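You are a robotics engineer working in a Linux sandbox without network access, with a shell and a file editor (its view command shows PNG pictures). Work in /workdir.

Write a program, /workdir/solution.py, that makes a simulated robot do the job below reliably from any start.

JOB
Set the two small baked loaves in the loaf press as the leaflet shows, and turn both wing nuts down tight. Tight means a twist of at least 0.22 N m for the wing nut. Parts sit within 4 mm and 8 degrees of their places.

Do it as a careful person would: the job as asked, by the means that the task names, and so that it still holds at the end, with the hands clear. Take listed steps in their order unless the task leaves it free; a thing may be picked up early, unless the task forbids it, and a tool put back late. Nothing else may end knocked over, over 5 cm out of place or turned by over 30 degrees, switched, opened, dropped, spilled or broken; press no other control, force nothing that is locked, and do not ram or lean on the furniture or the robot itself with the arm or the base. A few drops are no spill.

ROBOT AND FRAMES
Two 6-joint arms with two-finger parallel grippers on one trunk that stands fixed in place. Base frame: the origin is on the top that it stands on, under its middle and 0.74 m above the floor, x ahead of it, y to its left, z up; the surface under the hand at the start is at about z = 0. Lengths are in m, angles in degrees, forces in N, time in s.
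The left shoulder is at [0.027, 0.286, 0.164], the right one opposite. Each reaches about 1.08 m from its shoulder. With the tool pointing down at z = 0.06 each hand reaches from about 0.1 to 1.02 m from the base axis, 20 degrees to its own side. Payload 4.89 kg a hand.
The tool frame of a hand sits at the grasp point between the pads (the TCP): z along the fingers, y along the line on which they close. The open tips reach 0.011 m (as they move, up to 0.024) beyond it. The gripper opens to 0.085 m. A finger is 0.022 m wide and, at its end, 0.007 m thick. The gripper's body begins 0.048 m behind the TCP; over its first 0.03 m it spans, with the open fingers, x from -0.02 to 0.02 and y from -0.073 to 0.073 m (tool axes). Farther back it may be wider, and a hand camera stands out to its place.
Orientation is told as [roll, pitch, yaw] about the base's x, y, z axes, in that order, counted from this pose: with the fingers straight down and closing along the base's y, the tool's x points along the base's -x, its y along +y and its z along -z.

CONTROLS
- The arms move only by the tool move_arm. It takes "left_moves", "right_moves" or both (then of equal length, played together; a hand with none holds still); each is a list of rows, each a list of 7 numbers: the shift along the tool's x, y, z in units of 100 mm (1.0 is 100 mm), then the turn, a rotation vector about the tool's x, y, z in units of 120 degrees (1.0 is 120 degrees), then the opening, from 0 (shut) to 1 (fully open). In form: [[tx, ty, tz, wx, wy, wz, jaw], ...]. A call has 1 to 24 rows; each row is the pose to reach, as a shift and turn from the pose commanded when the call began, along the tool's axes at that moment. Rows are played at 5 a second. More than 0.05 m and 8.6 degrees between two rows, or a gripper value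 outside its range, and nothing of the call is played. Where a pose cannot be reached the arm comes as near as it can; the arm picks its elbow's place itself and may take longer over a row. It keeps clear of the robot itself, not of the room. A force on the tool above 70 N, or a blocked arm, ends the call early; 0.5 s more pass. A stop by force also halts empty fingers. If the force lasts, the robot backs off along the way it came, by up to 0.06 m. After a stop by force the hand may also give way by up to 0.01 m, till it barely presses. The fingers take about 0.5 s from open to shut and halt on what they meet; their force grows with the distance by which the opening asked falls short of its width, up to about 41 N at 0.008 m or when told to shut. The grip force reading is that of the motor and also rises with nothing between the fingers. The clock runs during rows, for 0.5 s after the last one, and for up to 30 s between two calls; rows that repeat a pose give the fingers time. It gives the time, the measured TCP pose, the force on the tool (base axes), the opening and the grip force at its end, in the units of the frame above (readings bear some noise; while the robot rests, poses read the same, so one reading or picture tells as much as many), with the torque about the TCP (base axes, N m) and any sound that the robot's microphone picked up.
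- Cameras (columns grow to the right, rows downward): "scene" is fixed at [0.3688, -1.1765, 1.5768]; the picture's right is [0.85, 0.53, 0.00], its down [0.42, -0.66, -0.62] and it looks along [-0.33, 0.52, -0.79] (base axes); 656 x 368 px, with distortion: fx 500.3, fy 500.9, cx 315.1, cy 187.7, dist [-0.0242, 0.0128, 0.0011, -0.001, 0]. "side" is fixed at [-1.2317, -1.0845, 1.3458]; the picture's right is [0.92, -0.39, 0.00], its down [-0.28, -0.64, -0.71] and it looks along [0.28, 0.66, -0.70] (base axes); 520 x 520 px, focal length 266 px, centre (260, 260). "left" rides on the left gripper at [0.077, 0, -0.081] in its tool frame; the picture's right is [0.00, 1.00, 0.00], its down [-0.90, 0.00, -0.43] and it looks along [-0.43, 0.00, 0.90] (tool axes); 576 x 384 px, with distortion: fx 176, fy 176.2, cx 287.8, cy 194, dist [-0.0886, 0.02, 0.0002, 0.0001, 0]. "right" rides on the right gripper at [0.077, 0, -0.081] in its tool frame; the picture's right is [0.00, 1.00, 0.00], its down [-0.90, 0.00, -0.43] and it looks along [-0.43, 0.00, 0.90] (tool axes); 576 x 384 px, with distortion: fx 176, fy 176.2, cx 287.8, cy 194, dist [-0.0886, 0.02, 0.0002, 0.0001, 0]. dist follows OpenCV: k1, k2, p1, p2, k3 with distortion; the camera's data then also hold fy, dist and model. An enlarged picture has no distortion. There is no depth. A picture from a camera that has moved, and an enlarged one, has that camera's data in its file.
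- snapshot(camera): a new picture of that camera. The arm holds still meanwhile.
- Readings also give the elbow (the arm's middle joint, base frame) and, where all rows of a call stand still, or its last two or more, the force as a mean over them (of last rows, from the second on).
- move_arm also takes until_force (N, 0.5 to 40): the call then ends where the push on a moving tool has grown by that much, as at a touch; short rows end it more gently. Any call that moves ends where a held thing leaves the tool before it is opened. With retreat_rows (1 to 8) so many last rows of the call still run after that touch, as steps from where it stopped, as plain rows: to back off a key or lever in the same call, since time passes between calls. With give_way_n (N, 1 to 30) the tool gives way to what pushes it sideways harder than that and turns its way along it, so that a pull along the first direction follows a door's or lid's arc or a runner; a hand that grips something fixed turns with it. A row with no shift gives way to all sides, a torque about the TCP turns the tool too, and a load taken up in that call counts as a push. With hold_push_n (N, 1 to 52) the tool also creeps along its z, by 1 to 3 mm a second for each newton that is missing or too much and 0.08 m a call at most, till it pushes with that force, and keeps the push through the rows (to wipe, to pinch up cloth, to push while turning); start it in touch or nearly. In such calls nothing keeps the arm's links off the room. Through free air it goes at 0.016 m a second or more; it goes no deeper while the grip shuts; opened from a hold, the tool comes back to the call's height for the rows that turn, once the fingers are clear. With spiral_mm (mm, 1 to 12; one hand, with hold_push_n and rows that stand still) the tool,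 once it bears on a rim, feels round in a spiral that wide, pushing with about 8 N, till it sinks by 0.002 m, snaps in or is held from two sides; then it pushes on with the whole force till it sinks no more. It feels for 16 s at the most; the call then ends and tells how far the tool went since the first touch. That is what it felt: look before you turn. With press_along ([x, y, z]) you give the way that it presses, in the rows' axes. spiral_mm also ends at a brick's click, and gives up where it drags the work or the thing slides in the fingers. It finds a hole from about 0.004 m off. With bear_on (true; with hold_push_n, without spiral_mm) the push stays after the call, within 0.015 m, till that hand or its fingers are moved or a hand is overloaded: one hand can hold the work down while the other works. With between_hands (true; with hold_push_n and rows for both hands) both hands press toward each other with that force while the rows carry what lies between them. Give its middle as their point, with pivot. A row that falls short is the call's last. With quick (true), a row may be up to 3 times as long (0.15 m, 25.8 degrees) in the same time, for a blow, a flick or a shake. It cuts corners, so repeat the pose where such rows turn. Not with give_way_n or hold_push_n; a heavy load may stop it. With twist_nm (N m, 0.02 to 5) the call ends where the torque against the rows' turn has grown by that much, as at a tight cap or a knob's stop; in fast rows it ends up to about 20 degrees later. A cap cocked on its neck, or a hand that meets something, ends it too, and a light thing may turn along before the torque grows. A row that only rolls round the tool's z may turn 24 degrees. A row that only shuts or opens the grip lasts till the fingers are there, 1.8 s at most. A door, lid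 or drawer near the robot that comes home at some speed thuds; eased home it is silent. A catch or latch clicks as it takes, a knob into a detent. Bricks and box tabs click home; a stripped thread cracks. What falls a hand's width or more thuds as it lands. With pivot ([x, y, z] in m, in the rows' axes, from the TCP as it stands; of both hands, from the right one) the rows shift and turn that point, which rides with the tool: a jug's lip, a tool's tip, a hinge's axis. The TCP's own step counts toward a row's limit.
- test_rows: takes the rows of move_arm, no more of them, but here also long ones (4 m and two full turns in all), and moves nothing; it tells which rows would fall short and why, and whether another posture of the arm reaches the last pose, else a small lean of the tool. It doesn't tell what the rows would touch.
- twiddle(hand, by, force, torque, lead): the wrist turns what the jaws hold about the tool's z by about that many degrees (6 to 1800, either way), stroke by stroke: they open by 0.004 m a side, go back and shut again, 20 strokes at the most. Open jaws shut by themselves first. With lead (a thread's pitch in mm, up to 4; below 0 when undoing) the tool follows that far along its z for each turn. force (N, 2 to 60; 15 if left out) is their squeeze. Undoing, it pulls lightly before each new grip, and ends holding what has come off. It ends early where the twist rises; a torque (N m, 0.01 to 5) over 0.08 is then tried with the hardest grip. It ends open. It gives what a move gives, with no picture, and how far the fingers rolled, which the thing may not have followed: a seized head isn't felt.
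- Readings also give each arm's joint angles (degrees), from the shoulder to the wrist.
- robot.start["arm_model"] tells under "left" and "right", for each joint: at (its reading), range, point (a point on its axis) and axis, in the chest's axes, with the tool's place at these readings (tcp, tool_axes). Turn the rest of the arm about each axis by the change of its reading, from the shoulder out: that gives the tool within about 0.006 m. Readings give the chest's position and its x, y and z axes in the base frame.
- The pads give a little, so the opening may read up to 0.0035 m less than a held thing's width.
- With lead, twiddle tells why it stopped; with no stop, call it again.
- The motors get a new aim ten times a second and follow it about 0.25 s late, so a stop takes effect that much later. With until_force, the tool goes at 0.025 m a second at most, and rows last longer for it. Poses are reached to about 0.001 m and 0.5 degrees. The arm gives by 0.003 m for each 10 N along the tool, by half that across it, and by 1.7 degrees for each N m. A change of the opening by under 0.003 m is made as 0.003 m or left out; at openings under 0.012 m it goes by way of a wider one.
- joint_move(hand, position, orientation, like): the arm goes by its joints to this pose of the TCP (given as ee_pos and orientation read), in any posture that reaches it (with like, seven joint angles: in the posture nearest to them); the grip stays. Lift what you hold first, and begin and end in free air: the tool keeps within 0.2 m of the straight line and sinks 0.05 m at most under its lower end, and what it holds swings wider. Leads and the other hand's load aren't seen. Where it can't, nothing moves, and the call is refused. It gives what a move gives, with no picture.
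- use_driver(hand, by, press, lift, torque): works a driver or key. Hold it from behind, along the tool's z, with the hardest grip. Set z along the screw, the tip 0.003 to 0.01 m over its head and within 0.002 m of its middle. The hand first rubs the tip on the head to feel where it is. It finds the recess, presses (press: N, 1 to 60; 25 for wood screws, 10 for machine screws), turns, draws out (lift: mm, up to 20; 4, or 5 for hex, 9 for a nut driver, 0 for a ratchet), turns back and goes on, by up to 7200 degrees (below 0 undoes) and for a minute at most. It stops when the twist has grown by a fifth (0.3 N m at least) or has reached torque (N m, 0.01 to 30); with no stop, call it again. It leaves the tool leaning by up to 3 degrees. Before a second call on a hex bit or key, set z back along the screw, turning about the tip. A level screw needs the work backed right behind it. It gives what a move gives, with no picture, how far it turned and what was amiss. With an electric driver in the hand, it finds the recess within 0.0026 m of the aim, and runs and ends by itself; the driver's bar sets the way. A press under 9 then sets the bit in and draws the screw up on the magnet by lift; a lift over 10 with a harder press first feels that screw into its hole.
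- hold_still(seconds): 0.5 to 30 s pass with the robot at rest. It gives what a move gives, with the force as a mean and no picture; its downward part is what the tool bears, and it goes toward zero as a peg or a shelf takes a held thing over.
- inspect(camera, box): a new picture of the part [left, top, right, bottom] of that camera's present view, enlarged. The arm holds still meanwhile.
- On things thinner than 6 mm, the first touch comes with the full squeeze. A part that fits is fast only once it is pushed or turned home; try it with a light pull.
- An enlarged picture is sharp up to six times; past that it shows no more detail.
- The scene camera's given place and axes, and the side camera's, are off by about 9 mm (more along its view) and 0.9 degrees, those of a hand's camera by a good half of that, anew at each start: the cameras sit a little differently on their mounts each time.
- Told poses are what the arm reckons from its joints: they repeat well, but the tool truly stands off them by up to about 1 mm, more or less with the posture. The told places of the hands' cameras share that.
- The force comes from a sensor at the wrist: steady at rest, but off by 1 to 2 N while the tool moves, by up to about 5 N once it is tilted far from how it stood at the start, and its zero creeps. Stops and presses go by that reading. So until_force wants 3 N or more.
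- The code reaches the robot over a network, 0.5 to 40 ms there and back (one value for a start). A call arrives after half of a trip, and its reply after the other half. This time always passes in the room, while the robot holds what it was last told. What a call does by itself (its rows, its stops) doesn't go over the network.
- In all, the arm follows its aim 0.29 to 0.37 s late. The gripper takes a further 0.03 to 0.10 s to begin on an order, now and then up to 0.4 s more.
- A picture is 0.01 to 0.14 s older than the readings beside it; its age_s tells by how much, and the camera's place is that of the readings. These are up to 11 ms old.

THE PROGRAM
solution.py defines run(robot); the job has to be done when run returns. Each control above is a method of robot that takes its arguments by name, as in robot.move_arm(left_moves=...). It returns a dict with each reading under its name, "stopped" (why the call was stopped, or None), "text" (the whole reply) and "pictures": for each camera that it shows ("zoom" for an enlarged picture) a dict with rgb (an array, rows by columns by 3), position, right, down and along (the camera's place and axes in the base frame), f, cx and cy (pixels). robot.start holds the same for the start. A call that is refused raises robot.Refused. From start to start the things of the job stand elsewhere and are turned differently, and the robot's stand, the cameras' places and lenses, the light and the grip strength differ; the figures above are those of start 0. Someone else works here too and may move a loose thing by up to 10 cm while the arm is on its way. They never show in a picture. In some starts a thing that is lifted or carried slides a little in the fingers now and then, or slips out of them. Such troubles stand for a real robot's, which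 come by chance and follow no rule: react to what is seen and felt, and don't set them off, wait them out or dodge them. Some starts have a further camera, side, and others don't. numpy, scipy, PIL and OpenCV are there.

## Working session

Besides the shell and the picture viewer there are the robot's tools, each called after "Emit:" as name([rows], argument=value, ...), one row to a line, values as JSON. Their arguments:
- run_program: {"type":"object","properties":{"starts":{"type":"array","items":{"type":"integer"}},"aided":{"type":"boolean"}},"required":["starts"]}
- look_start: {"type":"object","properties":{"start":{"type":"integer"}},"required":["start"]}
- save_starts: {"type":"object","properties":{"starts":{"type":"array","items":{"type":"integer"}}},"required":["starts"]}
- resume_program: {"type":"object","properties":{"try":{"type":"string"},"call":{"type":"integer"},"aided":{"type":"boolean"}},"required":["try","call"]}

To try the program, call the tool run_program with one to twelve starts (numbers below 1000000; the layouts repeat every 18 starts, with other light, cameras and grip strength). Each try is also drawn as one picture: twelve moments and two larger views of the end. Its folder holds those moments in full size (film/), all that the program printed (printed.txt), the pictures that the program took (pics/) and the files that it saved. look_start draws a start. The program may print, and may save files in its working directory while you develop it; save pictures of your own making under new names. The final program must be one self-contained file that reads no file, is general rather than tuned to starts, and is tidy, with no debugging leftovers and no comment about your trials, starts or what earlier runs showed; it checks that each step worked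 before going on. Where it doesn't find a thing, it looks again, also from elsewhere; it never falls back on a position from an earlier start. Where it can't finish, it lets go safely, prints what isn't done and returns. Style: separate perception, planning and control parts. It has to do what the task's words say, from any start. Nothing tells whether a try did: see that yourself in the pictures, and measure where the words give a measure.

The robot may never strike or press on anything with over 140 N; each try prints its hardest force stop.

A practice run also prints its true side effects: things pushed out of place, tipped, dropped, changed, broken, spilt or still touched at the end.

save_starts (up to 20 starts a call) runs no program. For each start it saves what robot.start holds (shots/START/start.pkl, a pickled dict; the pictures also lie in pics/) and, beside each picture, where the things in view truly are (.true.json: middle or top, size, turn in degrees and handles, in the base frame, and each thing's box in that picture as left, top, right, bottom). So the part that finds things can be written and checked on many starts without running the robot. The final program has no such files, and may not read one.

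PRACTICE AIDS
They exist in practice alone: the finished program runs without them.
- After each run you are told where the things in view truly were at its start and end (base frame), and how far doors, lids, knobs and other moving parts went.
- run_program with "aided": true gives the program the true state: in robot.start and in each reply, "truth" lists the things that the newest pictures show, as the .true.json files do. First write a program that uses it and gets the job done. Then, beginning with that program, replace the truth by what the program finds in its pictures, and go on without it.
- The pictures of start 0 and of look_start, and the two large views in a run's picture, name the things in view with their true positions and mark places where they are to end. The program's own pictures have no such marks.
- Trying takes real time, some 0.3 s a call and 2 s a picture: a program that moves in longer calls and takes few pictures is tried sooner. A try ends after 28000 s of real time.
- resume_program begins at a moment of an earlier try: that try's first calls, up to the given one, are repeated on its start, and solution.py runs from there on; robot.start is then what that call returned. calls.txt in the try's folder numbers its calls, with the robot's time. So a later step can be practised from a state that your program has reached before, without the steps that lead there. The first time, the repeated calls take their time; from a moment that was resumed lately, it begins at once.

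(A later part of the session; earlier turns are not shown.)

Emit:
run_program(starts=[142,150,151,152,153,154,155,156,157,158,159,161], aided=true)

```text
start 142: the program ran to its end; ended at 1760 s after 1727 calls; force stops 0; side effects: none; picture: runs/035_start142/film.png
truly, at the start (base frame, m): press base middle [0.225, 0.046, 0.08], turned -114.0 degrees; press bar middle [0.397, 0.045, 0.019], turned -90.0 degrees; press mould middle [0.487, 0.347, 0.039], turned -88.0 degrees; small baked loaf middle [0.38, -0.195, 0.032], turned -87.0 degrees; pressing plate middle [0.473, -0.11, 0.027], turned -90.0 degrees; wooden spacer middle [0.221, 0.275, 0.027], turned 52.0 degrees; black washer middle [0.47, 0.185, 0.022], turned -90.0 degrees; press mould middle [0.361, 0.359, 0.039], turned -165.0 degrees; small baked loaf middle [0.223, -0.234, 0.032], turned -55.0 degrees; pressing plate middle [0.545, -0.296, 0.021], turned 45.0 degrees; wooden spacer middle [0.194, 0.366, 0.015], turned 22.0 degrees; black washer middle [0.47, 0.13, 0.022], turned -90.0 degrees; wing nut middle [0.479, 0.078, 0.021], turned 83.0 degrees; wing nut middle [0.47, -0.011, 0.023], turned -90.0 degrees; loaf press leaflet middle [0.625, 0.045, 0.133], turned -90.0 degrees; green board middle [0.365, 0.045, 0.013], turned -90.0 degrees
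truly, at the end (base frame, m): press base middle [0.27, 0.045, 0.08], turned -97.0 degrees; press bar middle [0.271, 0.045, 0.121], turned -97.0 degrees; press mould middle [0.277, 0.097, 0.057], turned 83.0 degrees; small baked loaf middle [0.277, 0.095, 0.054], turned -97.0 degrees; pressing plate middle [0.262, -0.008, 0.091], turned -97.0 degrees; black washer middle [0.285, 0.17, 0.128], turned -101.0 degrees; press mould middle [0.262, -0.011, 0.06], turned -97.0 degrees; small baked loaf middle [0.263, -0.009, 0.056], turned -97.0 degrees; pressing plate middle [0.276, 0.097, 0.088], turned 82.0 degrees; wooden spacer middle [0.263, -0.007, 0.1], turned -44.0 degrees; black washer middle [0.47, 0.13, 0.022], turned -90.0 degrees; wing nut middle [0.478, 0.075, 0.02], turned 83.0 degrees; wing nut middle [0.47, -0.011, 0.023], turned -90.0 degrees
Setback: a mould does not go into its place.
Setback: a mould does not go into its place.
Setback: a mould does not go into its place.
Setback: a mould does not go into its place.
Setback: no hand can take a washer where it lies.
Setback: no hand can take a washer where it lies.
Setback: no hand can take a washer where it lies.
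Setback: no hand can take a washer where it lies.
Setback: no hand can take a washer where it lies.
Setback: no hand can take a washer where it lies.
Setback: no hand can take a washer where it lies.
Setback: no hand can take a washer where it lies.
Setback: no hand can take a washer where it lies.
Setback: no hand can take a washer where it lies.
Setback: no hand can take a washer where it lies.
Setback: no hand can take a washer where it lies.
Setback: no hand can take a washer where it lies.
Setback: no hand can take a washer where it lies.
Setback: no hand can take a washer where it lies.
Setback: no hand can take a washer where it lies.
Setback: no hand can take a washer where it lies.
Setback: no hand can take a washer where it lies.
Setback: no hand can take a washer where it lies.
Setback: no hand can take a washer where it lies.
Setback: no hand can take a washer where it lies.
Setback: no hand can take a washer where it lies.
Setback: no hand can take a washer where it lies.
Not done, because it has been tried too often: the washers, the wing nuts, running the wing nuts down, tightening the wing nuts.

start 150: the program ran to its end; ended at 1285 s after 896 calls; force stops 0; side effects: none; picture: runs/035_start150/film.png
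truly, at the start (base frame, m): press base middle [0.295, 0.045, 0.08], turned -90.0 degrees; press bar middle [0.397, 0.045, 0.019], turned -90.0 degrees; press mould middle [0.47, 0.332, 0.039], turned 147.0 degrees; small baked loaf middle [0.38, -0.195, 0.032], turned -87.0 degrees; pressing plate middle [0.473, -0.11, 0.027], turned -90.0 degrees; wooden spacer middle [0.191, 0.239, 0.02], turned 174.0 degrees; black washer middle [0.47, 0.185, 0.022], turned -90.0 degrees; press mould middle [0.34, 0.332, 0.039], turned 142.0 degrees; small baked loaf middle [0.241, -0.162, 0.032], turned -149.0 degrees; pressing plate middle [0.541, -0.252, 0.023], turned -40.0 degrees; wooden spacer middle [0.172, 0.323, 0.015], turned -92.0 degrees; black washer middle [0.47, 0.13, 0.022], turned -90.0 degrees; wing nut middle [0.458, 0.045, 0.02], turned 28.0 degrees; wing nut middle [0.336, 0.244, 0.02], turned 164.0 degrees; loaf press leaflet middle [0.625, 0.045, 0.133], turned -90.0 degrees; green board middle [0.365, 0.045, 0.013], turned -90.0 degrees
truly, at the end (base frame, m): press base middle [0.295, 0.041, 0.08], turned -90.0 degrees; press bar middle [0.296, 0.042, 0.119], turned -90.0 degrees; press mould middle [0.296, 0.092, 0.057], turned 90.0 degrees; small baked loaf middle [0.294, -0.011, 0.054], turned 90.0 degrees; pressing plate middle [0.296, -0.011, 0.089], turned -90.0 degrees; wooden spacer middle [0.296, -0.011, 0.097], turned -150.0 degrees; black washer middle [0.296, -0.084, 0.128], turned -105.0 degrees; press mould middle [0.295, -0.011, 0.057], turned 90.0 degrees; small baked loaf middle [0.295, 0.09, 0.054], turned 90.0 degrees; pressing plate middle [0.295, 0.092, 0.089], turned 90.0 degrees; wooden spacer middle [0.295, 0.092, 0.097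], turned -38.0 degrees; black washer middle [0.296, 0.166, 0.128], turned -99.0 degrees; wing nut middle [0.296, -0.084, 0.141], turned -163.0 degrees; wing nut middle [0.295, 0.166, 0.141], turned -148.0 degrees
Setback: a spacer is not where it was.
Setback: a washer is not where it was.
The loaves are in the press, and both wing nuts are tight.

start 151: the program ran to its end; ended at 1142 s after 762 calls; force stops 0; side effects: none; picture: runs/035_start151/film.png
truly, at the start (base frame, m): press base middle [0.195, -0.005, 0.08], turned -90.0 degrees; press bar middle [0.297, -0.005, 0.019], turned -90.0 degrees; press mould middle [0.406, 0.327, 0.039], turned 90.0 degrees; small baked loaf middle [0.35, -0.326, 0.032], turned 64.0 degrees; pressing plate middle [0.373, -0.16, 0.027], turned -90.0 degrees; wooden spacer middle [0.152, 0.334, 0.027], turned -137.0 degrees; black washer middle [0.37, 0.135, 0.022], turned -90.0 degrees; press mould middle [0.258, 0.228, 0.039], turned -66.0 degrees; small baked loaf middle [0.145, -0.243, 0.032], turned 136.0 degrees; pressing plate middle [0.462, -0.289, 0.021], turned -144.0 degrees; wooden spacer middle [0.093, 0.092, 0.02], turned -85.0 degrees; black washer middle [0.37, 0.08, 0.022], turned -90.0 degrees; wing nut middle [0.37, 0.015, 0.023], turned -90.0 degrees; wing nut middle [0.37, -0.061, 0.023], turned -90.0 degrees; loaf press leaflet middle [0.525, -0.005, 0.133], turned -90.0 degrees; green board middle [0.265, -0.005, 0.013], turned -90.0 degrees
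truly, at the end (base frame, m): press base middle [0.193, -0.003, 0.08], turned -90.0 degrees; press bar middle [0.194, -0.004, 0.119], turned -90.0 degrees; press mould middle [0.194, 0.048, 0.057], turned -90.0 degrees; small baked loaf middle [0.195, -0.056, 0.054], turned 90.0 degrees; pressing plate middle [0.193, 0.047, 0.088], turned -90.0 degrees; wooden spacer middle [0.194, 0.046, 0.097], turned -142.0 degrees; black washer middle [0.194, 0.121, 0.128], turned -108.0 degrees; press mould middle [0.194, -0.056, 0.057], turned -90.0 degrees; small baked loaf middle [0.194, 0.046, 0.054], turned 90.0 degrees; pressing plate middle [0.194, -0.055, 0.088], turned -89.0 degrees; wooden spacer middle [0.194, -0.054, 0.097], turned 129.0 degrees; black washer middle [0.194, -0.128, 0.128], turned -128.0 degrees; wing nut middle [0.194, 0.122, 0.141], turned 176.0 degrees; wing nut middle [0.193, -0.128, 0.141], turned -86.0 degrees
The loaves are in the press, and both wing nuts are tight.

start 152: the program ran to its end; ended at 1208 s after 814 calls; force stops 0; side effects: none; picture: runs/035_start152/film.png
truly, at the start (base frame, m): press base middle [0.187, -0.057, 0.077], turned -113.0 degrees; press bar middle [0.397, -0.055, 0.019], turned -90.0 degrees; press mould middle [0.483, 0.228, 0.039], turned 90.0 degrees; small baked loaf middle [0.38, -0.295, 0.032], turned -87.0 degrees; pressing plate middle [0.473, -0.21, 0.027], turned -90.0 degrees; wooden spacer middle [0.178, 0.294, 0.015], turned 53.0 degrees; black washer middle [0.47, 0.085, 0.022], turned -90.0 degrees; press mould middle [0.37, 0.19, 0.039], turned -88.0 degrees; small baked loaf middle [0.25, -0.368, 0.032], turned 66.0 degrees; pressing plate middle [0.497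, -0.363, 0.027], turned 52.0 degrees; wooden spacer middle [0.242, 0.209, 0.027], turned 123.0 degrees; black washer middle [0.47, 0.03, 0.022], turned -90.0 degrees; wing nut middle [0.47, -0.035, 0.023], turned -90.0 degrees; wing nut middle [0.473, -0.093, 0.021], turned 82.0 degrees; loaf press leaflet middle [0.625, -0.055, 0.133], turned -90.0 degrees; green board middle [0.365, -0.055, 0.013], turned -90.0 degrees
truly, at the end (base frame, m): press base middle [0.248, -0.052, 0.08], turned -91.0 degrees; press bar middle [0.248, -0.053, 0.119], turned -91.0 degrees; press mould middle [0.25, 0.0, 0.057], turned 89.0 degrees; small baked loaf middle [0.25, -0.001, 0.054], turned -88.0 degrees; pressing plate middle [0.249, -0.002, 0.088], turned -91.0 degrees; wooden spacer middle [0.248, -0.105, 0.097], turned 96.0 degrees; black washer middle [0.25, 0.072, 0.128], turned -111.0 degrees; press mould middle [0.248, -0.104, 0.057], turned -91.0 degrees; small baked loaf middle [0.249, -0.106, 0.054], turned -92.0 degrees; pressing plate middle [0.248, -0.104, 0.088], turned 89.0 degrees; wooden spacer middle [0.249, -0.003, 0.097], turned 105.0 degrees; black washer middle [0.247, -0.177, 0.128], turned -101.0 degrees; wing nut middle [0.247, -0.177, 0.141], turned -99.0 degrees; wing nut middle [0.249, 0.073, 0.141], turned -70.0 degrees
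The loaves are in the press, and both wing nuts are tight.

start 153: the program ran to its end; ended at 1516 s after 1027 calls; force stops 0; side effects: none; picture: runs/035_start153/film.png
truly, at the start (base frame, m): press base middle [0.295, 0.045, 0.08], turned -90.0 degrees; press bar middle [0.397, 0.045, 0.019], turned -90.0 degrees; press mould middle [0.466, 0.357, 0.039], turned 66.0 degrees; small baked loaf middle [0.399, -0.228, 0.032], turned 80.0 degrees; pressing plate middle [0.47, -0.093, 0.027], turned 84.0 degrees; wooden spacer middle [0.218, 0.373, 0.027], turned 93.0 degrees; black washer middle [0.47, 0.185, 0.022], turned -90.0 degrees; press mould middle [0.339, 0.34, 0.039], turned -143.0 degrees; small baked loaf middle [0.18, -0.071, 0.02], turned 83.0 degrees; pressing plate middle [0.526, -0.253, 0.025], turned 13.0 degrees; wooden spacer middle [0.168, 0.274, 0.015], turned -102.0 degrees; black washer middle [0.47, 0.13, 0.022], turned -90.0 degrees; wing nut middle [0.47, 0.065, 0.023], turned -90.0 degrees; wing nut middle [0.464, 0.009, 0.021], turned 85.0 degrees; loaf press leaflet middle [0.629, 0.036, 0.133], turned -90.0 degrees; green board middle [0.365, 0.045, 0.013], turned -90.0 degrees
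truly, at the end (base frame, m): press base middle [0.293, 0.046, 0.08], turned -90.0 degrees; press bar middle [0.294, 0.045, 0.119], turned -90.0 degrees; press mould middle [0.294, -0.007, 0.057], turned -90.0 degrees; small baked loaf middle [0.296, -0.006, 0.054], turned 90.0 degrees; pressing plate middle [0.295, -0.007, 0.089], turned 90.0 degrees; wooden spacer middle [0.294, 0.096, 0.097], turned -157.0 degrees; black washer middle [0.293, 0.17, 0.128], turned -97.0 degrees; press mould middle [0.293, 0.097, 0.057], turned 90.0 degrees; small baked loaf middle [0.295, 0.099, 0.054], turned 91.0 degrees; pressing plate middle [0.294, 0.096, 0.088], turned 90.0 degrees; wooden spacer middle [0.295, -0.007, 0.097], turned -172.0 degrees; black washer middle [0.293, -0.079, 0.128], turned -112.0 degrees; wing nut middle [0.292, 0.171, 0.141], turned -152.0 degrees; wing nut middle [0.293, -0.079, 0.141], turned 86.0 degrees
Setback: a mould is not between the fingers.
Setback: a loaf is not between the fingers.
Setback: a loaf is not between the fingers.
The loaves are in the press, and both wing nuts are tight.

start 154: the program ran to its end; ended at 1254 s after 831 calls; force stops 0; side effects: none; picture: runs/035_start154/film.png
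truly, at the start (base frame, m): press base middle [0.295, 0.045, 0.08], turned -90.0 degrees; press bar middle [0.397, 0.045, 0.019], turned -90.0 degrees; press mould middle [0.505, 0.373, 0.039], turned 114.0 degrees; small baked loaf middle [0.373, -0.257, 0.032], turned 84.0 degrees; pressing plate middle [0.473, -0.11, 0.027], turned -90.0 degrees; wooden spacer middle [0.212, 0.367, 0.027], turned 84.0 degrees; black washer middle [0.47, 0.185, 0.022], turned -90.0 degrees; press mould middle [0.366, 0.316, 0.039], turned -139.0 degrees; small baked loaf middle [0.214, -0.165, 0.032], turned -63.0 degrees; pressing plate middle [0.498, -0.246, 0.027], turned -128.0 degrees; wooden spacer middle [0.233, 0.308, 0.027], turned 159.0 degrees; black washer middle [0.47, 0.13, 0.022], turned -90.0 degrees; wing nut middle [0.459, 0.047, 0.021], turned 163.0 degrees; wing nut middle [0.454, -0.011, 0.021], turned -168.0 degrees; loaf press leaflet middle [0.625, 0.045, 0.133], turned -90.0 degrees; green board middle [0.365, 0.045, 0.013], turned -90.0 degrees
truly, at the end (base frame, m): press base middle [0.293, 0.043, 0.08], turned -90.0 degrees; press bar middle [0.293, 0.043, 0.119], turned -90.0 degrees; press mould middle [0.294, 0.095, 0.057], turned 90.0 degrees; small baked loaf middle [0.291, -0.009, 0.054], turned -90.0 degrees; pressing plate middle [0.294, 0.095, 0.089], turned -90.0 degrees; black washer middle [0.294, 0.168, 0.128], turned -111.0 degrees; press mould middle [0.293, -0.01, 0.057], turned 90.0 degrees; small baked loaf middle [0.293, 0.095, 0.054], turned 91.0 degrees; pressing plate middle [0.293, -0.01, 0.088], turned -91.0 degrees; wooden spacer middle [0.295, 0.095, 0.097], turned 158.0 degrees; black washer middle [0.293, -0.082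, 0.128], turned -111.0 degrees; wing nut middle [0.294, 0.168, 0.141], turned -157.0 degrees; wing nut middle [0.293, -0.082, 0.141], turned 81.0 degrees
The loaves are in the press, and both wing nuts are tight.

start 155: the program ran to its end; ended at 1307 s after 903 calls; force stops 0; side effects: none; picture: runs/035_start155/film.png
truly, at the start (base frame, m): press base middle [0.245, 0.095, 0.08], turned -90.0 degrees; press bar middle [0.347, 0.095, 0.019], turned -90.0 degrees; press mould middle [0.426, 0.385, 0.039], turned -143.0 degrees; small baked loaf middle [0.334, -0.179, 0.032], turned 59.0 degrees; pressing plate middle [0.423, -0.06, 0.027], turned -90.0 degrees; wooden spacer middle [0.192, 0.277, 0.027], turned -43.0 degrees; black washer middle [0.42, 0.235, 0.022], turned -90.0 degrees; press mould middle [0.301, 0.377, 0.039], turned -71.0 degrees; small baked loaf middle [0.246, -0.111, 0.032], turned 74.0 degrees; pressing plate middle [0.454, -0.199, 0.027], turned 104.0 degrees; wooden spacer middle [0.187, 0.382, 0.027], turned -30.0 degrees; black washer middle [0.42, 0.18, 0.022], turned -90.0 degrees; wing nut middle [0.405, 0.015, 0.021], turned 30.0 degrees; wing nut middle [0.358, 0.286, 0.021], turned -114.0 degrees; loaf press leaflet middle [0.578, 0.101, 0.133], turned -89.0 degrees; green board middle [0.315, 0.095, 0.013], turned -90.0 degrees
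truly, at the end (base frame, m): press base middle [0.243, 0.093, 0.08], turned -90.0 degrees; press bar middle [0.243, 0.092, 0.119], turned -89.0 degrees; press mould middle [0.243, 0.145, 0.057], turned 90.0 degrees; small baked loaf middle [0.243, 0.144, 0.054], turned 90.0 degrees; pressing plate middle [0.242, 0.145, 0.088], turned -89.0 degrees; wooden spacer middle [0.243, 0.145, 0.097], turned 38.0 degrees; black washer middle [0.243, 0.217, 0.128], turned -95.0 degrees; press mould middle [0.244, 0.041, 0.057], turned 90.0 degrees; small baked loaf middle [0.245, 0.041, 0.054], turned 91.0 degrees; pressing plate middle [0.244, 0.041, 0.088], turned -89.0 degrees; black washer middle [0.244, -0.032, 0.128], turned -112.0 degrees; wing nut middle [0.244, -0.032, 0.141], turned -97.0 degrees; wing nut middle [0.243, 0.218, 0.141], turned -146.0 degrees
Setback: a wing nut is not yet tight.
The loaves are in the press, and both wing nuts are tight.

start 156: the program ran to its end; ended at 1248 s after 823 calls; force stops 0; side effects: none; picture: runs/035_start156/film.png
truly, at the start (base frame, m): press base middle [0.192, -0.024, 0.078], turned 75.0 degrees; press bar middle [0.397, 0.045, 0.019], turned -90.0 degrees; press mould middle [0.494, 0.353, 0.039], turned -128.0 degrees; small baked loaf middle [0.416, -0.207, 0.032], turned -179.0 degrees; pressing plate middle [0.473, -0.11, 0.027], turned -90.0 degrees; wooden spacer middle [0.225, 0.335, 0.027], turned -25.0 degrees; black washer middle [0.47, 0.185, 0.022], turned -90.0 degrees; press mould middle [0.362, 0.272, 0.039], turned -55.0 degrees; small baked loaf middle [0.291, -0.282, 0.032], turned -67.0 degrees; pressing plate middle [0.531, -0.259, 0.024], turned -177.0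 degrees; wooden spacer middle [0.249, 0.188, 0.027], turned 133.0 degrees; black washer middle [0.47, 0.13, 0.022], turned -90.0 degrees; wing nut middle [0.489, 0.082, 0.021], turned 8.0 degrees; wing nut middle [0.492, 0.025, 0.021], turned 49.0 degrees; loaf press leaflet middle [0.625, 0.045, 0.133], turned -90.0 degrees; green board middle [0.365, 0.045, 0.013], turned -90.0 degrees
truly, at the end (base frame, m): press base middle [0.249, -0.025, 0.08], turned 90.0 degrees; press bar middle [0.25, -0.025, 0.119], turned -90.0 degrees; press mould middle [0.249, 0.027, 0.057], turned 90.0 degrees; small baked loaf middle [0.25, -0.078, 0.054], turned 90.0 degrees; pressing plate middle [0.249, -0.077, 0.088], turned -89.0 degrees; wooden spacer middle [0.249, -0.076, 0.097], turned 0.0 degrees; black washer middle [0.248, 0.099, 0.128], turned -118.0 degrees; press mould middle [0.249, -0.077, 0.057], turned -89.0 degrees; small baked loaf middle [0.25, 0.029, 0.054], turned -88.0 degrees; pressing plate middle [0.249, 0.027, 0.088], turned -89.0 degrees; wooden spacer middle [0.249, 0.026, 0.097], turned 113.0 degrees; black washer middle [0.251, -0.15, 0.128], turned -128.0 degrees; wing nut middle [0.248, 0.1, 0.141], turned -162.0 degrees; wing nut middle [0.25, -0.15, 0.141], turned -86.0 degrees
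The loaves are in the press, and both wing nuts are tight.

start 157: the program ran to its end; ended at 1330 s after 993 calls; force stops 0; side effects: none; picture: runs/035_start157/film.png
truly, at the start (base frame, m): press base middle [0.182, 0.025, 0.077], turned -62.0 degrees; press bar middle [0.397, 0.045, 0.019], turned -90.0 degrees; press mould middle [0.478, 0.398, 0.036], turned -8.0 degrees; small baked loaf middle [0.379, -0.215, 0.032], turned -49.0 degrees; pressing plate middle [0.473, -0.11, 0.027], turned -90.0 degrees; wooden spacer middle [0.232, 0.222, 0.027], turned 140.0 degrees; black washer middle [0.47, 0.185, 0.022], turned -90.0 degrees; press mould middle [0.37, 0.29, 0.039], turned -88.0 degrees; small baked loaf middle [0.248, -0.21, 0.032], turned -34.0 degrees; pressing plate middle [0.473, -0.225, 0.027], turned -90.0 degrees; wooden spacer middle [0.171, 0.302, 0.015], turned 97.0 degrees; black washer middle [0.47, 0.13, 0.022], turned -90.0 degrees; wing nut middle [0.35, 0.216, 0.02], turned -2.0 degrees; wing nut middle [0.471, 0.064, 0.02], turned 91.0 degrees; loaf press leaflet middle [0.625, 0.045, 0.133], turned -90.0 degrees; green board middle [0.365, 0.045, 0.013], turned -90.0 degrees
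truly, at the end (base frame, m): press base middle [0.249, 0.024, 0.08], turned -91.0 degrees; press bar middle [0.25, 0.024, 0.119], turned -91.0 degrees; press mould middle [0.249, -0.029, 0.057], turned -91.0 degrees; small baked loaf middle [0.251, 0.074, 0.054], turned -90.0 degrees; pressing plate middle [0.25, 0.075, 0.088], turned -91.0 degrees; wooden spacer middle [0.25, 0.074, 0.097], turned 111.0 degrees; black washer middle [0.251, 0.148, 0.128], turned -110.0 degrees; press mould middle [0.25, 0.076, 0.057], turned -91.0 degrees; small baked loaf middle [0.25, -0.028, 0.054], turned -91.0 degrees; pressing plate middle [0.249, -0.029, 0.088], turned -91.0 degrees; wooden spacer middle [0.25, -0.029, 0.097], turned 8.0 degrees; black washer middle [0.247, -0.101, 0.128], turned -128.0 degrees; wing nut middle [0.25, 0.149, 0.141], turned -101.0 degrees; wing nut middle [0.247, -0.101, 0.141], turned -180.0 degrees
Setback: a spacer is not where it was.
Setback: a wing nut is not between the fingers.
The loaves are in the press, and both wing nuts are tight.

start 158: the program ran to its end; ended at 1595 s after 1131 calls; force stops 0; side effects: none; picture: runs/035_start158/film.png
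truly, at the start (base frame, m): press base middle [0.191, -0.112, 0.08], turned -96.0 degrees; press bar middle [0.347, -0.005, 0.019], turned -90.0 degrees; press mould middle [0.415, 0.313, 0.039], turned 125.0 degrees; small baked loaf middle [0.33, -0.245, 0.032], turned -87.0 degrees; pressing plate middle [0.423, -0.16, 0.027], turned -90.0 degrees; wooden spacer middle [0.193, 0.181, 0.027], turned 111.0 degrees; black washer middle [0.42, 0.135, 0.022], turned -90.0 degrees; press mould middle [0.317, 0.274, 0.039], turned 93.0 degrees; small baked loaf middle [0.237, -0.339, 0.032], turned -20.0 degrees; pressing plate middle [0.403, -0.368, 0.023], turned -56.0 degrees; wooden spacer middle [0.239, 0.313, 0.027], turned 8.0 degrees; black washer middle [0.42, 0.08, 0.022], turned -90.0 degrees; wing nut middle [0.276, 0.106, 0.021], turned -112.0 degrees; wing nut middle [0.302, -0.163, 0.021], turned -100.0 degrees; loaf press leaflet middle [0.58, -0.031, 0.133], turned -90.0 degrees; green board middle [0.315, -0.005, 0.013], turned -90.0 degrees
truly, at the end (base frame, m): press base middle [0.19, -0.109, 0.08], turned -97.0 degrees; press bar middle [0.191, -0.109, 0.119], turned -97.0 degrees; press mould middle [0.197, -0.057, 0.057], turned 83.0 degrees; small baked loaf middle [0.199, -0.056, 0.054], turned -98.0 degrees; pressing plate middle [0.184, -0.161, 0.088], turned -98.0 degrees; wooden spacer middle [0.185, -0.161, 0.097], turned 87.0 degrees; black washer middle [0.207, 0.015, 0.128], turned -119.0 degrees; press mould middle [0.183, -0.161, 0.057], turned 83.0 degrees; small baked loaf middle [0.182, -0.16, 0.054], turned 83.0 degrees; pressing plate middle [0.199, -0.057, 0.088], turned -97.0 degrees; wooden spacer middle [0.2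, -0.056, 0.097], turned 19.0 degrees; black washer middle [0.175, -0.233, 0.128], turned -103.0 degrees; wing nut middle [0.206, 0.015, 0.141], turned 175.0 degrees; wing nut middle [0.175, -0.233, 0.141], turned -112.0 degrees
Setback: a wing nut is not between the fingers.
Setback: a wing nut is not between the fingers.
Setback: a wing nut is not where it was.
Setback: a wing nut is not between the fingers.
Setback: a wing nut is not between the fingers.
The loaves are in the press, and both wing nuts are tight.

start 159: the program ran to its end; ended at 1213 s after 842 calls; force stops 0; side effects: none; picture: runs/035_start159/film.png
truly, at the start (base frame, m): press base middle [0.181, 0.026, 0.076], turned -70.0 degrees; press bar middle [0.397, 0.045, 0.019], turned -90.0 degrees; press mould middle [0.403, 0.4, 0.036], turned 173.0 degrees; small baked loaf middle [0.385, -0.275, 0.032], turned 71.0 degrees; pressing plate middle [0.396, -0.151, 0.027], turned -8.0 degrees; wooden spacer middle [0.184, 0.364, 0.015], turned -94.0 degrees; black washer middle [0.47, 0.185, 0.022], turned -90.0 degrees; press mould middle [0.436, 0.28, 0.039], turned -150.0 degrees; small baked loaf middle [0.193, -0.227, 0.029], turned 32.0 degrees; pressing plate middle [0.555, -0.279, 0.015], turned 81.0 degrees; wooden spacer middle [0.28, 0.252, 0.027], turned -142.0 degrees; black washer middle [0.47, 0.13, 0.022], turned -90.0 degrees; wing nut middle [0.327, 0.02, 0.021], turned -178.0 degrees; wing nut middle [0.348, 0.128, 0.021], turned 86.0 degrees; loaf press leaflet middle [0.626, 0.065, 0.133], turned -90.0 degrees; green board middle [0.365, 0.045, 0.013], turned -90.0 degrees
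truly, at the end (base frame, m): press base middle [0.248, 0.005, 0.08], turned -89.0 degrees; press bar middle [0.248, 0.005, 0.119], turned -89.0 degrees; press mould middle [0.249, -0.047, 0.057], turned 91.0 degrees; small baked loaf middle [0.248, -0.047, 0.054], turned -89.0 degrees; pressing plate middle [0.248, 0.056, 0.088], turned 90.0 degrees; wooden spacer middle [0.249, -0.048, 0.097], turned -126.0 degrees; black washer middle [0.247, 0.13, 0.128], turned -112.0 degrees; press mould middle [0.248, 0.056, 0.057], turned 91.0 degrees; small baked loaf middle [0.25, 0.058, 0.054], turned -90.0 degrees; pressing plate middle [0.249, -0.047, 0.088], turned 90.0 degrees; wooden spacer middle [0.247, 0.055, 0.097], turned -174.0 degrees; black washer middle [0.249, -0.12, 0.128], turned -136.0 degrees; wing nut middle [0.25, -0.12, 0.141], turned 37.0 degrees; wing nut middle [0.246, 0.13, 0.141], turned -156.0 degrees
The loaves are in the press, and both wing nuts are tight.

start 161: the program ran to its end; ended at 1174 s after 800 calls; force stops 0; side effects: none; picture: runs/035_start161/film.png
truly, at the start (base frame, m): press base middle [0.269, -0.06, 0.08], turned -96.0 degrees; press bar middle [0.391, 0.035, 0.019], turned -89.0 degrees; press mould middle [0.486, 0.364, 0.039], turned 171.0 degrees; small baked loaf middle [0.378, -0.206, 0.032], turned -86.0 degrees; pressing plate middle [0.465, -0.103, 0.027], turned -58.0 degrees; wooden spacer middle [0.27, 0.204, 0.027], turned -115.0 degrees; black washer middle [0.462, 0.176, 0.022], turned -89.0 degrees; press mould middle [0.36, 0.279, 0.039], turned -87.0 degrees; small baked loaf middle [0.299, -0.285, 0.032], turned -71.0 degrees; pressing plate middle [0.427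, -0.3, 0.027], turned -21.0 degrees; wooden spacer middle [0.29, 0.371, 0.027], turned 70.0 degrees; black washer middle [0.463, 0.121, 0.022], turned -89.0 degrees; wing nut middle [0.352, 0.2, 0.021], turned -173.0 degrees; wing nut middle [0.458, 0.07, 0.021], turned -123.0 degrees; loaf press leaflet middle [0.629, 0.024, 0.133], turned -90.0 degrees; green board middle [0.359, 0.034, 0.013], turned -89.0 degrees
truly, at the end (base frame, m): press base middle [0.268, -0.062, 0.08], turned -96.0 degrees; press bar middle [0.268, -0.063, 0.119], turned -96.0 degrees; press mould middle [0.273, -0.011, 0.057], turned 84.0 degrees; small baked loaf middle [0.275, -0.01, 0.054], turned -96.0 degrees; pressing plate middle [0.274, -0.011, 0.088], turned 84.0 degrees; wooden spacer middle [0.265, -0.113, 0.097], turned -151.0 degrees; black washer middle [0.281, 0.062, 0.128], turned -104.0 degrees; press mould middle [0.263, -0.114, 0.057], turned -96.0 degrees; small baked loaf middle [0.265, -0.114, 0.054], turned -96.0 degrees; pressing plate middle [0.264, -0.113, 0.088], turned 84.0 degrees; wooden spacer middle [0.274, -0.011, 0.097], turned -29.0 degrees; black washer middle [0.255, -0.186, 0.128], turned -79.0 degrees; wing nut middle [0.281, 0.062, 0.141], turned -152.0 degrees; wing nut middle [0.255, -0.186, 0.141], turned 86.0 degrees
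The loaves are in the press, and both wing nuts are tight.
```

```bash
cd /workdir; grep -n "PICK\|>>>\|SEARCH\|found\|UNLOAD\|REFRESH\|SURVEYED" runs/035_start142/notes.txt | cut -c1-150 | head -40; sed -n 1,100p runs/035_start142/notes.txt | cut -c1-165 | grep -v "in hand"
```

```text
1:   75 #80 SURVEYED [] [array([  3.7,  -6.8, -12.5]), array([-6.6, -1.5, 14.2])]
2:  111 #84 PICK base left [224.7  46.2  79.5] cost 0.0+0.1+0.1 tilt 0/0 STAGE
16:  146 #119 PICK mould left [361.9 359.9  38.7] cost 0.0+0.0+0.1 tilt 0/0 
53:  240 #196 >>> Setback: a mould does not go into its place.
54:  242 #198 UNLOAD
86:  312 #261 >>> Setback: a mould does not go into its place.
87:  314 #263 UNLOAD
95:  347 #287 PICK mould left [488.4 347.8  38.5] cost 0.0+0.0+0.1 tilt 0/0 
111:  391 #328 PICK mould left [321.  286.4  39. ] cost 0.0+0.0+0.2 tilt 0/0 
148:  487 #405 >>> Setback: a mould does not go into its place.
149:  489 #407 UNLOAD
181:  558 #470 >>> Setback: a mould does not go into its place.
182:  560 #472 UNLOAD
190:  588 #495 PICK mould left [321.6 286.7  39. ] cost 0.0+0.2+0.4 tilt 15/15 
211:  638 #539 PICK loaf left [ 379.6 -194.7   31. ] cost 0.0+1.0+0.8 tilt 30/30 
229:  678 #577 PICK loaf right [ 222.3 -234.7   31. ] cost 0.0+0.6+1.0 tilt 30/30 
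247:  710 #612 PICK plate right [ 472.4 -109.9   26.3] cost 0.0+0.1+0.2 tilt 0/1 
263:  749 #643 PICK plate right [ 544.4 -295.9   22.6] cost 0.0+0.2+0.3 tilt 18/1 
279:  792 #677 PICK spacer left [221.6 275.7  27. ] cost 0.0+0.2+0.2 tilt 15/14 
295:  826 #708 PICK spacer left [194.2 366.3  14.9] cost 0.0+0.8+0.7 tilt 30/28 
311:  862 #740 PICK bar left [397.   45.2  18.7] cost 0.0+0.1+0.1 tilt 1/0 
327:  897 #771 PICK washer left [470.3 185.9  22. ] cost 0.0+0.1+0.1 tilt 0/0 
343:  930 #801 >>> Setback: no hand can take a washer where it lies.
344:  939 #804 SEARCH washer [470.1 130.4  21.1]
347:  965 #844   found [470.4 130.1  22. ] err[ 0.4  0.1 -0. ] yaw0.0 tilt0.0/0
348:  965 #844 >>> Setback: no hand can take a washer where it lies.
349:  974 #847 SEARCH washer [470.4 130.1  22. ]
352:  999 #887   found [470.2 130.3  22. ] err[ 0.2  0.3 -0. ] yaw0.0 tilt0.0/0
353:  999 #887 >>> Setback: no hand can take a washer where it lies.
354: 1009 #890 REFRESH
359: 1036 #927 >>> Setback: no hand can take a washer where it lies.
360: 1050 #929 SEARCH washer [470.2 130.2  21.5]
363: 1077 #969   found [470.3 130.2  22. ] err[0.3 0.2 0. ] yaw0.0 tilt0.0/0
364: 1077 #969 >>> Setback: no hand can take a washer where it lies.
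365: 1087 #972 SEARCH washer [470.3 130.2  22. ]
368: 1113 #1012   found [470.4 130.1  22. ] err[0.4 0.1 0. ] yaw0.0 tilt0.0/0
369: 1113 #1012 >>> Setback: no hand can take a washer where it lies.
370: 1123 #1015 REFRESH
375: 1148 #1052 >>> Setback: no hand can take a washer where it lies.
376: 1160 #1054 SEARCH washer [470.3 130.8  22. ]
   75 #80 SURVEYED [] [array([  3.7,  -6.8, -12.5]), array([-6.6, -1.5, 14.2])]
  111 #84 PICK base left [224.7  46.2  79.5] cost 0.0+0.1+0.1 tilt 0/0 STAGE
  116 #88   fit refit base 0.58 seen0.69 d [ 0.1  0.4  1.  -0.2  0.1  0.1] err[-0.2  0.7  0.5] yaw-0.4 tilt0.2/0
  120 #90   feel False left [ 0.7 -0.3 -0. ] dF [ 0.3 -0.7  0.1]
  122 #92   fit refit base 0.58 seen0.42 d [-0.2 -0.3  0.6  0.1 -0.  -0. ] err[-0.4  0.3  1.1] yaw-0.4 tilt0.1/0
  122 #92   fit refit base 0.58 seen0.56 d [ 0.1  0.2  0.1  0.1 -0.1  0. ] err[-0.4  0.4  1.2] yaw-0.4 tilt0.2/0
  128 #97   held gap 66.0 N 29.7 F [  0.1   0.2 -15.4]
  130 #101   fit _measure_hold base 0.58 seen0.39 d [-0.6 -0.3  0.4 -0.4 -0.1 -0.1] err[-0.5 -0.1  1.6] yaw-0.2 tilt0.3/0
  133 #104   fit _measure_hold base 0.57 seen0.40 d [-0.1  0.   0.1 -0.1 -0.  -0.1] err[-0.9  0.2  0.8] yaw0.2 tilt0.4/0
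  136 #106   feel True left [-0.1 -0.2  3. ] dF [ 0.8 -0.3  1.3]
  140 #110   fit refit base 0.52 seen0.58 d [ 0.2  0.   1.   0.1 -0.1  0.1] err[-0.1  0.2  0.9] yaw0.4 tilt0.1/0
  146 #118   fit measure_base base 0.67 seen0.67 d [-0.3 -0.1  0.3 -0.1 -0.1 -0. ] err[-0.5  0.3  1.2] yaw0.4 tilt0.2/0
  146 #119   fit measure_host base 0.66 seen0.52 d [ 0.1 -0.1 -0.   0.  -0.   0. ] err[-0.5  0.2  1.2] yaw0.4 tilt0.2/0
  146 #119 PICK mould left [361.9 359.9  38.7] cost 0.0+0.0+0.1 tilt 0/0 
  154 #124   fit refit mould 0.57 seen1.00 d [-0.5 -0.9  0.1  0.1  0.1  0.1] err[ 0.4 -0.  -0.2] yaw0.2 tilt0.1/0
  158 #126   feel False left [-0.3 -0.2 -0.3] dF [-0.4 -0.4 -0.1]
  159 #128   fit refit mould 0.61 seen0.82 d [-0.7 -0.5 -0.1 -0.   0.2  0.1] err[-0.2 -0.5 -0.2] yaw0.3 tilt0.2/0
  159 #128   fit refit mould 0.57 seen0.91 d [ 0.2  0.3  0.1  0.1  0.  -0.1] err[ 0.1 -0.3 -0.2] yaw0.2 tilt0.3/0
  165 #133   held gap 58.0 N 29.6 F [-0.4 -0.9 -2.2]
  174 #141   fit measure_base base 0.78 seen0.33 d [ 0.2  0.2 -0.1 -0.  -0.1 -0. ] err[-0.3  0.4  1.1] yaw0.3 tilt0.3/0
  174 #142   fit _measure_hold mould 0.54 seen0.73 d [ 0.1 -0.5 -0.2 -1.6 -1.1 -0.3] err[ 0.1 -0.3 -0.2] yaw0.1 tilt2.0/1
  177 #145   fit _measure_hold mould 0.62 seen0.71 d [-0.   0.1 -0.   0.2  0.1  0.1] err[-0.6  0.2  2.1] yaw-0.4 tilt0.1/2
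  180 #147   feel True left [-0.3 -0.4  6.3] dF [-0.5 -0.8  2. ]
  182 #149   feel True left [-0.  -0.3  7.7] dF [0.1 0.4 0.6]
  185 #151   feel True left [0.6 0.3 4.6] dF [0.7 0.7 1.9]
  187 #153   feel True left [ 0.7 -0.6  6.5] dF [-0.9  0.3  1.7]
  190 #155   feel True left [-0.2  0.2  4.2] dF [0.1 0.3 1.4]
  192 #158   fit _measure_hold mould 0.61 seen0.72 d [ 0.   0.1 -0.1  0.1  0.  -0. ] err[-0.6  0.3  1.2] yaw-0.7 tilt0.2/2
  195 #160   feel True left [ 0.9 -0.9  4.2] dF [-0.1  0.7  2.3]
  198 #162   feel True left [ 0.7 -1.   4.1] dF [1.  0.8 1.9]
  200 #164   feel True left [0.7 0.4 4.7] dF [ 0.  -0.2  0.1]
  202 #166   feel True left [ 0.8 -0.6  6.3] dF [ 0.1 -0.3  1.8]
  205 #168   feel True left [ 0.6 -0.1  4.3] dF [0.5 1.1 1.8]
  208 #170   feel True left [ 0.6 -0.4  6.7] dF [-0.3  0.8 -0.4]
  210 #172   feel True left [ 0.2 -0.   7.4] dF [ 0.9 -0.3  2.5]
  213 #174   feel True left [1.8 0.3 4.1] dF [-0.1  0.8  1.6]
  215 #176   feel True left [0.7 0.7 4.2] dF [ 1.5 -0.5  2.6]
  218 #178   feel True left [ 1.3 -1.4  3.8] dF [ 2.9  2.2 -0.4]
  220 #180   feel True left [1.  1.4 4.1] dF [ 0.2 -1.7  1.9]
  223 #182   feel True left [ 1.2 -1.5  3.8] dF [0.2 2.4 0.9]
  225 #184   feel True left [ 0.6 -1.1  5.4] dF [ 0.6 -0.7  1.2]
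  228 #186   feel True left [1. 1. 6.] dF [-0.6 -1.1  1.5]
  230 #188   feel True left [0.6 1.  4.7] dF [ 0.6 -0.8  3.2]
  233 #190   feel True left [ 1.3 -2.   3.9] dF [ 0.9  4.3 -0.3]
  236 #192   feel True left [ 2.2 -0.6  3.7] dF [-3.3 -0.2  2.4]
  238 #194   feel True left [-0.1  0.   5.1] dF [1.7 1.5 2.7]
  240 #196   feel True left [1.7 1.3 4.7] dF [ 0.3 -3.9  0.8]
  240 #196 >>> Setback: a mould does not go into its place.
  242 #198 UNLOAD
  246 #206   fit measure_base base 0.78 seen0.26 d [ 0.2 -0.4 -0.   0.1 -0.   0.1] err[-0.4 -0.3  1.2] yaw-0.6 tilt0.2/0
  246 #207   fit _measure_hold mould 0.59 seen0.72 d [-0.  -0.1  0.3 -0.4 -0.  -0. ] err[-0.5  0.4  1.8] yaw-0.6 tilt0.7/2
  249 #210   fit _measure_hold mould 0.61 seen0.72 d [-0.  -0.1 -0.3  0.1  0.1 -0.1] err[-0.4  0.4  1.5] yaw-0.7 tilt0.2/2
  252 #212   feel True left [ 0.4 -0.2  4.2] dF [ 0.1 -0.5  0.4]
  255 #214   feel True left [ 0.8 -1.2  4.1] dF [-0.2  2.4  0.3]
  257 #216   feel True left [ 0.7 -0.1  4.3] dF [-0.7  0.   1.4]
  260 #218   feel True left [ 1.  -0.5  6.3] dF [0.1 0.6 1.6]
  262 #220   feel True left [-0.1 -0.4  4.6] dF [ 0.3 -0.1  1. ]
  264 #223   fit _measure_hold mould 0.59 seen0.72 d [ 0.  -0.1  0.  -0.2  0.   0. ] err[-0.3  0.7  1.3] yaw-0.7 tilt0.1/2
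  267 #225   feel True left [ 0.3 -0.1  7.1] dF [ 0.3 -0.1  2. ]
  269 #227   feel True left [ 0.2 -0.4  7.2] dF [-0.5  0.3  1.4]
  272 #229   feel True left [ 0.3 -0.1  4.7] dF [ 0.3 -0.2  0.1]
  274 #231   feel True left [ 0.5 -1.   6.3] dF [-0.7 -0.5  2.3]
  277 #233   feel True left [-0.1 -0.5  4.4] dF [0.7 0.2 2.3]
  279 #235   feel True left [ 0.7 -1.3  6.4] dF [-0.3  1.9  3. ]
  282 #237   feel True left [-0.1 -0.4  7.1] dF [ 0.7 -0.2  2. ]
  284 #239   feel True left [ 0.4 -0.4  6.2] dF [-0.3  0.7  2. ]
  287 #241   feel True left [-0.3 -0.5  4.8] dF [1.3 0.6 0. ]
  290 #243   feel True left [ 0.3 -2.   4.2] dF [-0.5  0.4  0.8]
  292 #245   feel True left [-0.1  0.2  5. ] dF [0.3 0.3 0.5]
  294 #247   feel True left [ 0.1 -2.2  6.7] dF [-1.8  1.9  0.8]
  297 #249   feel True left [ 0.  -0.7  9.1] dF [ 1.3 -0.3  1.8]
  299 #251   feel True left [ 0.1 -0.7  8.9] dF [-0.1 -0.3  1.5]
  302 #253   feel True left [-0.3 -1.   9.1] dF [0.5 0.  0.4]
  304 #255   feel True left [-0.  -0.6  7.5] dF [0.1 0.2 0.7]
  307 #257   feel True left [ 0.3 -0.7  7.8] dF [-0.2 -0.6  0.2]
  310 #259   feel True left [-0.8 -0.3  4.3] dF [1.9 1.2 2.6]
  312 #261   feel True left [0.5 0.9 4.6] dF [-0.7 -2.8  0.7]
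  312 #261 >>> Setback: a mould does not go into its place.
  314 #263 UNLOAD
  324 #269   fit _measure_hold mould 0.57 seen0.72 d [ 0.5  0.  -0.6 -1.  -0.6  0.4] err[ 1.1 -0.3  1. ] yaw-0.7 tilt1.1/2
  327 #272   fit _measure_hold mould 0.60 seen0.72 d [ 0.5  0.2 -0.2 -0.1 -0.7  0.1] err[1.4 0.3 1. ] yaw-0.2 tilt1.0/1
  330 #274   feel True left [-0.   0.1  1.9] dF [ 0.  -0.3  1.3]
  347 #286   fit measure_base base 0.67 seen0.67 d [-0.2 -1.3  0.1 -0.  -0.   0.2] err[-0.7 -0.1  1.3] yaw-0.4 tilt0.2/0
  347 #287   fit measure_host base 0.68 seen0.52 d [ 0.  -0.1 -0.  -0.   0.   0. ] err[-0.7 -0.1  1.2] yaw-0.4 tilt0.2/0
  347 #287 PICK mould left [488.4 347.8  38.5] cost 0.0+0.0+0.1 tilt 0/0 
  355 #292   fit refit mould 0.57 seen1.00 d [-0.5  0.2 -0.1 -0.1  0.   0.2] err[ 1.   1.1 -0.5] yaw-0.3 tilt0.5/0
  359 #294   feel False left [-0.2 -0.3  0.4] dF [-0.2 -0.2  0.2]
  360 #296   fit refit mould 0.57 seen0.82 d [ 0.1 -0.2  0.   0.  -0.   0. ] err[ 1.1  0.9 -0.5] yaw-0.2 tilt0.5/0
  360 #296   fit refit mould 0.56 seen0.91 d [-0.   0.1 -0.1 -0.  -0.   0. ] err[ 1.   1.1 -0.5] yaw-0.2 tilt0.6/0
  367 #301   held gap 58.0 N 28.9 F [ 0.4 -0.1 -2.5]
```

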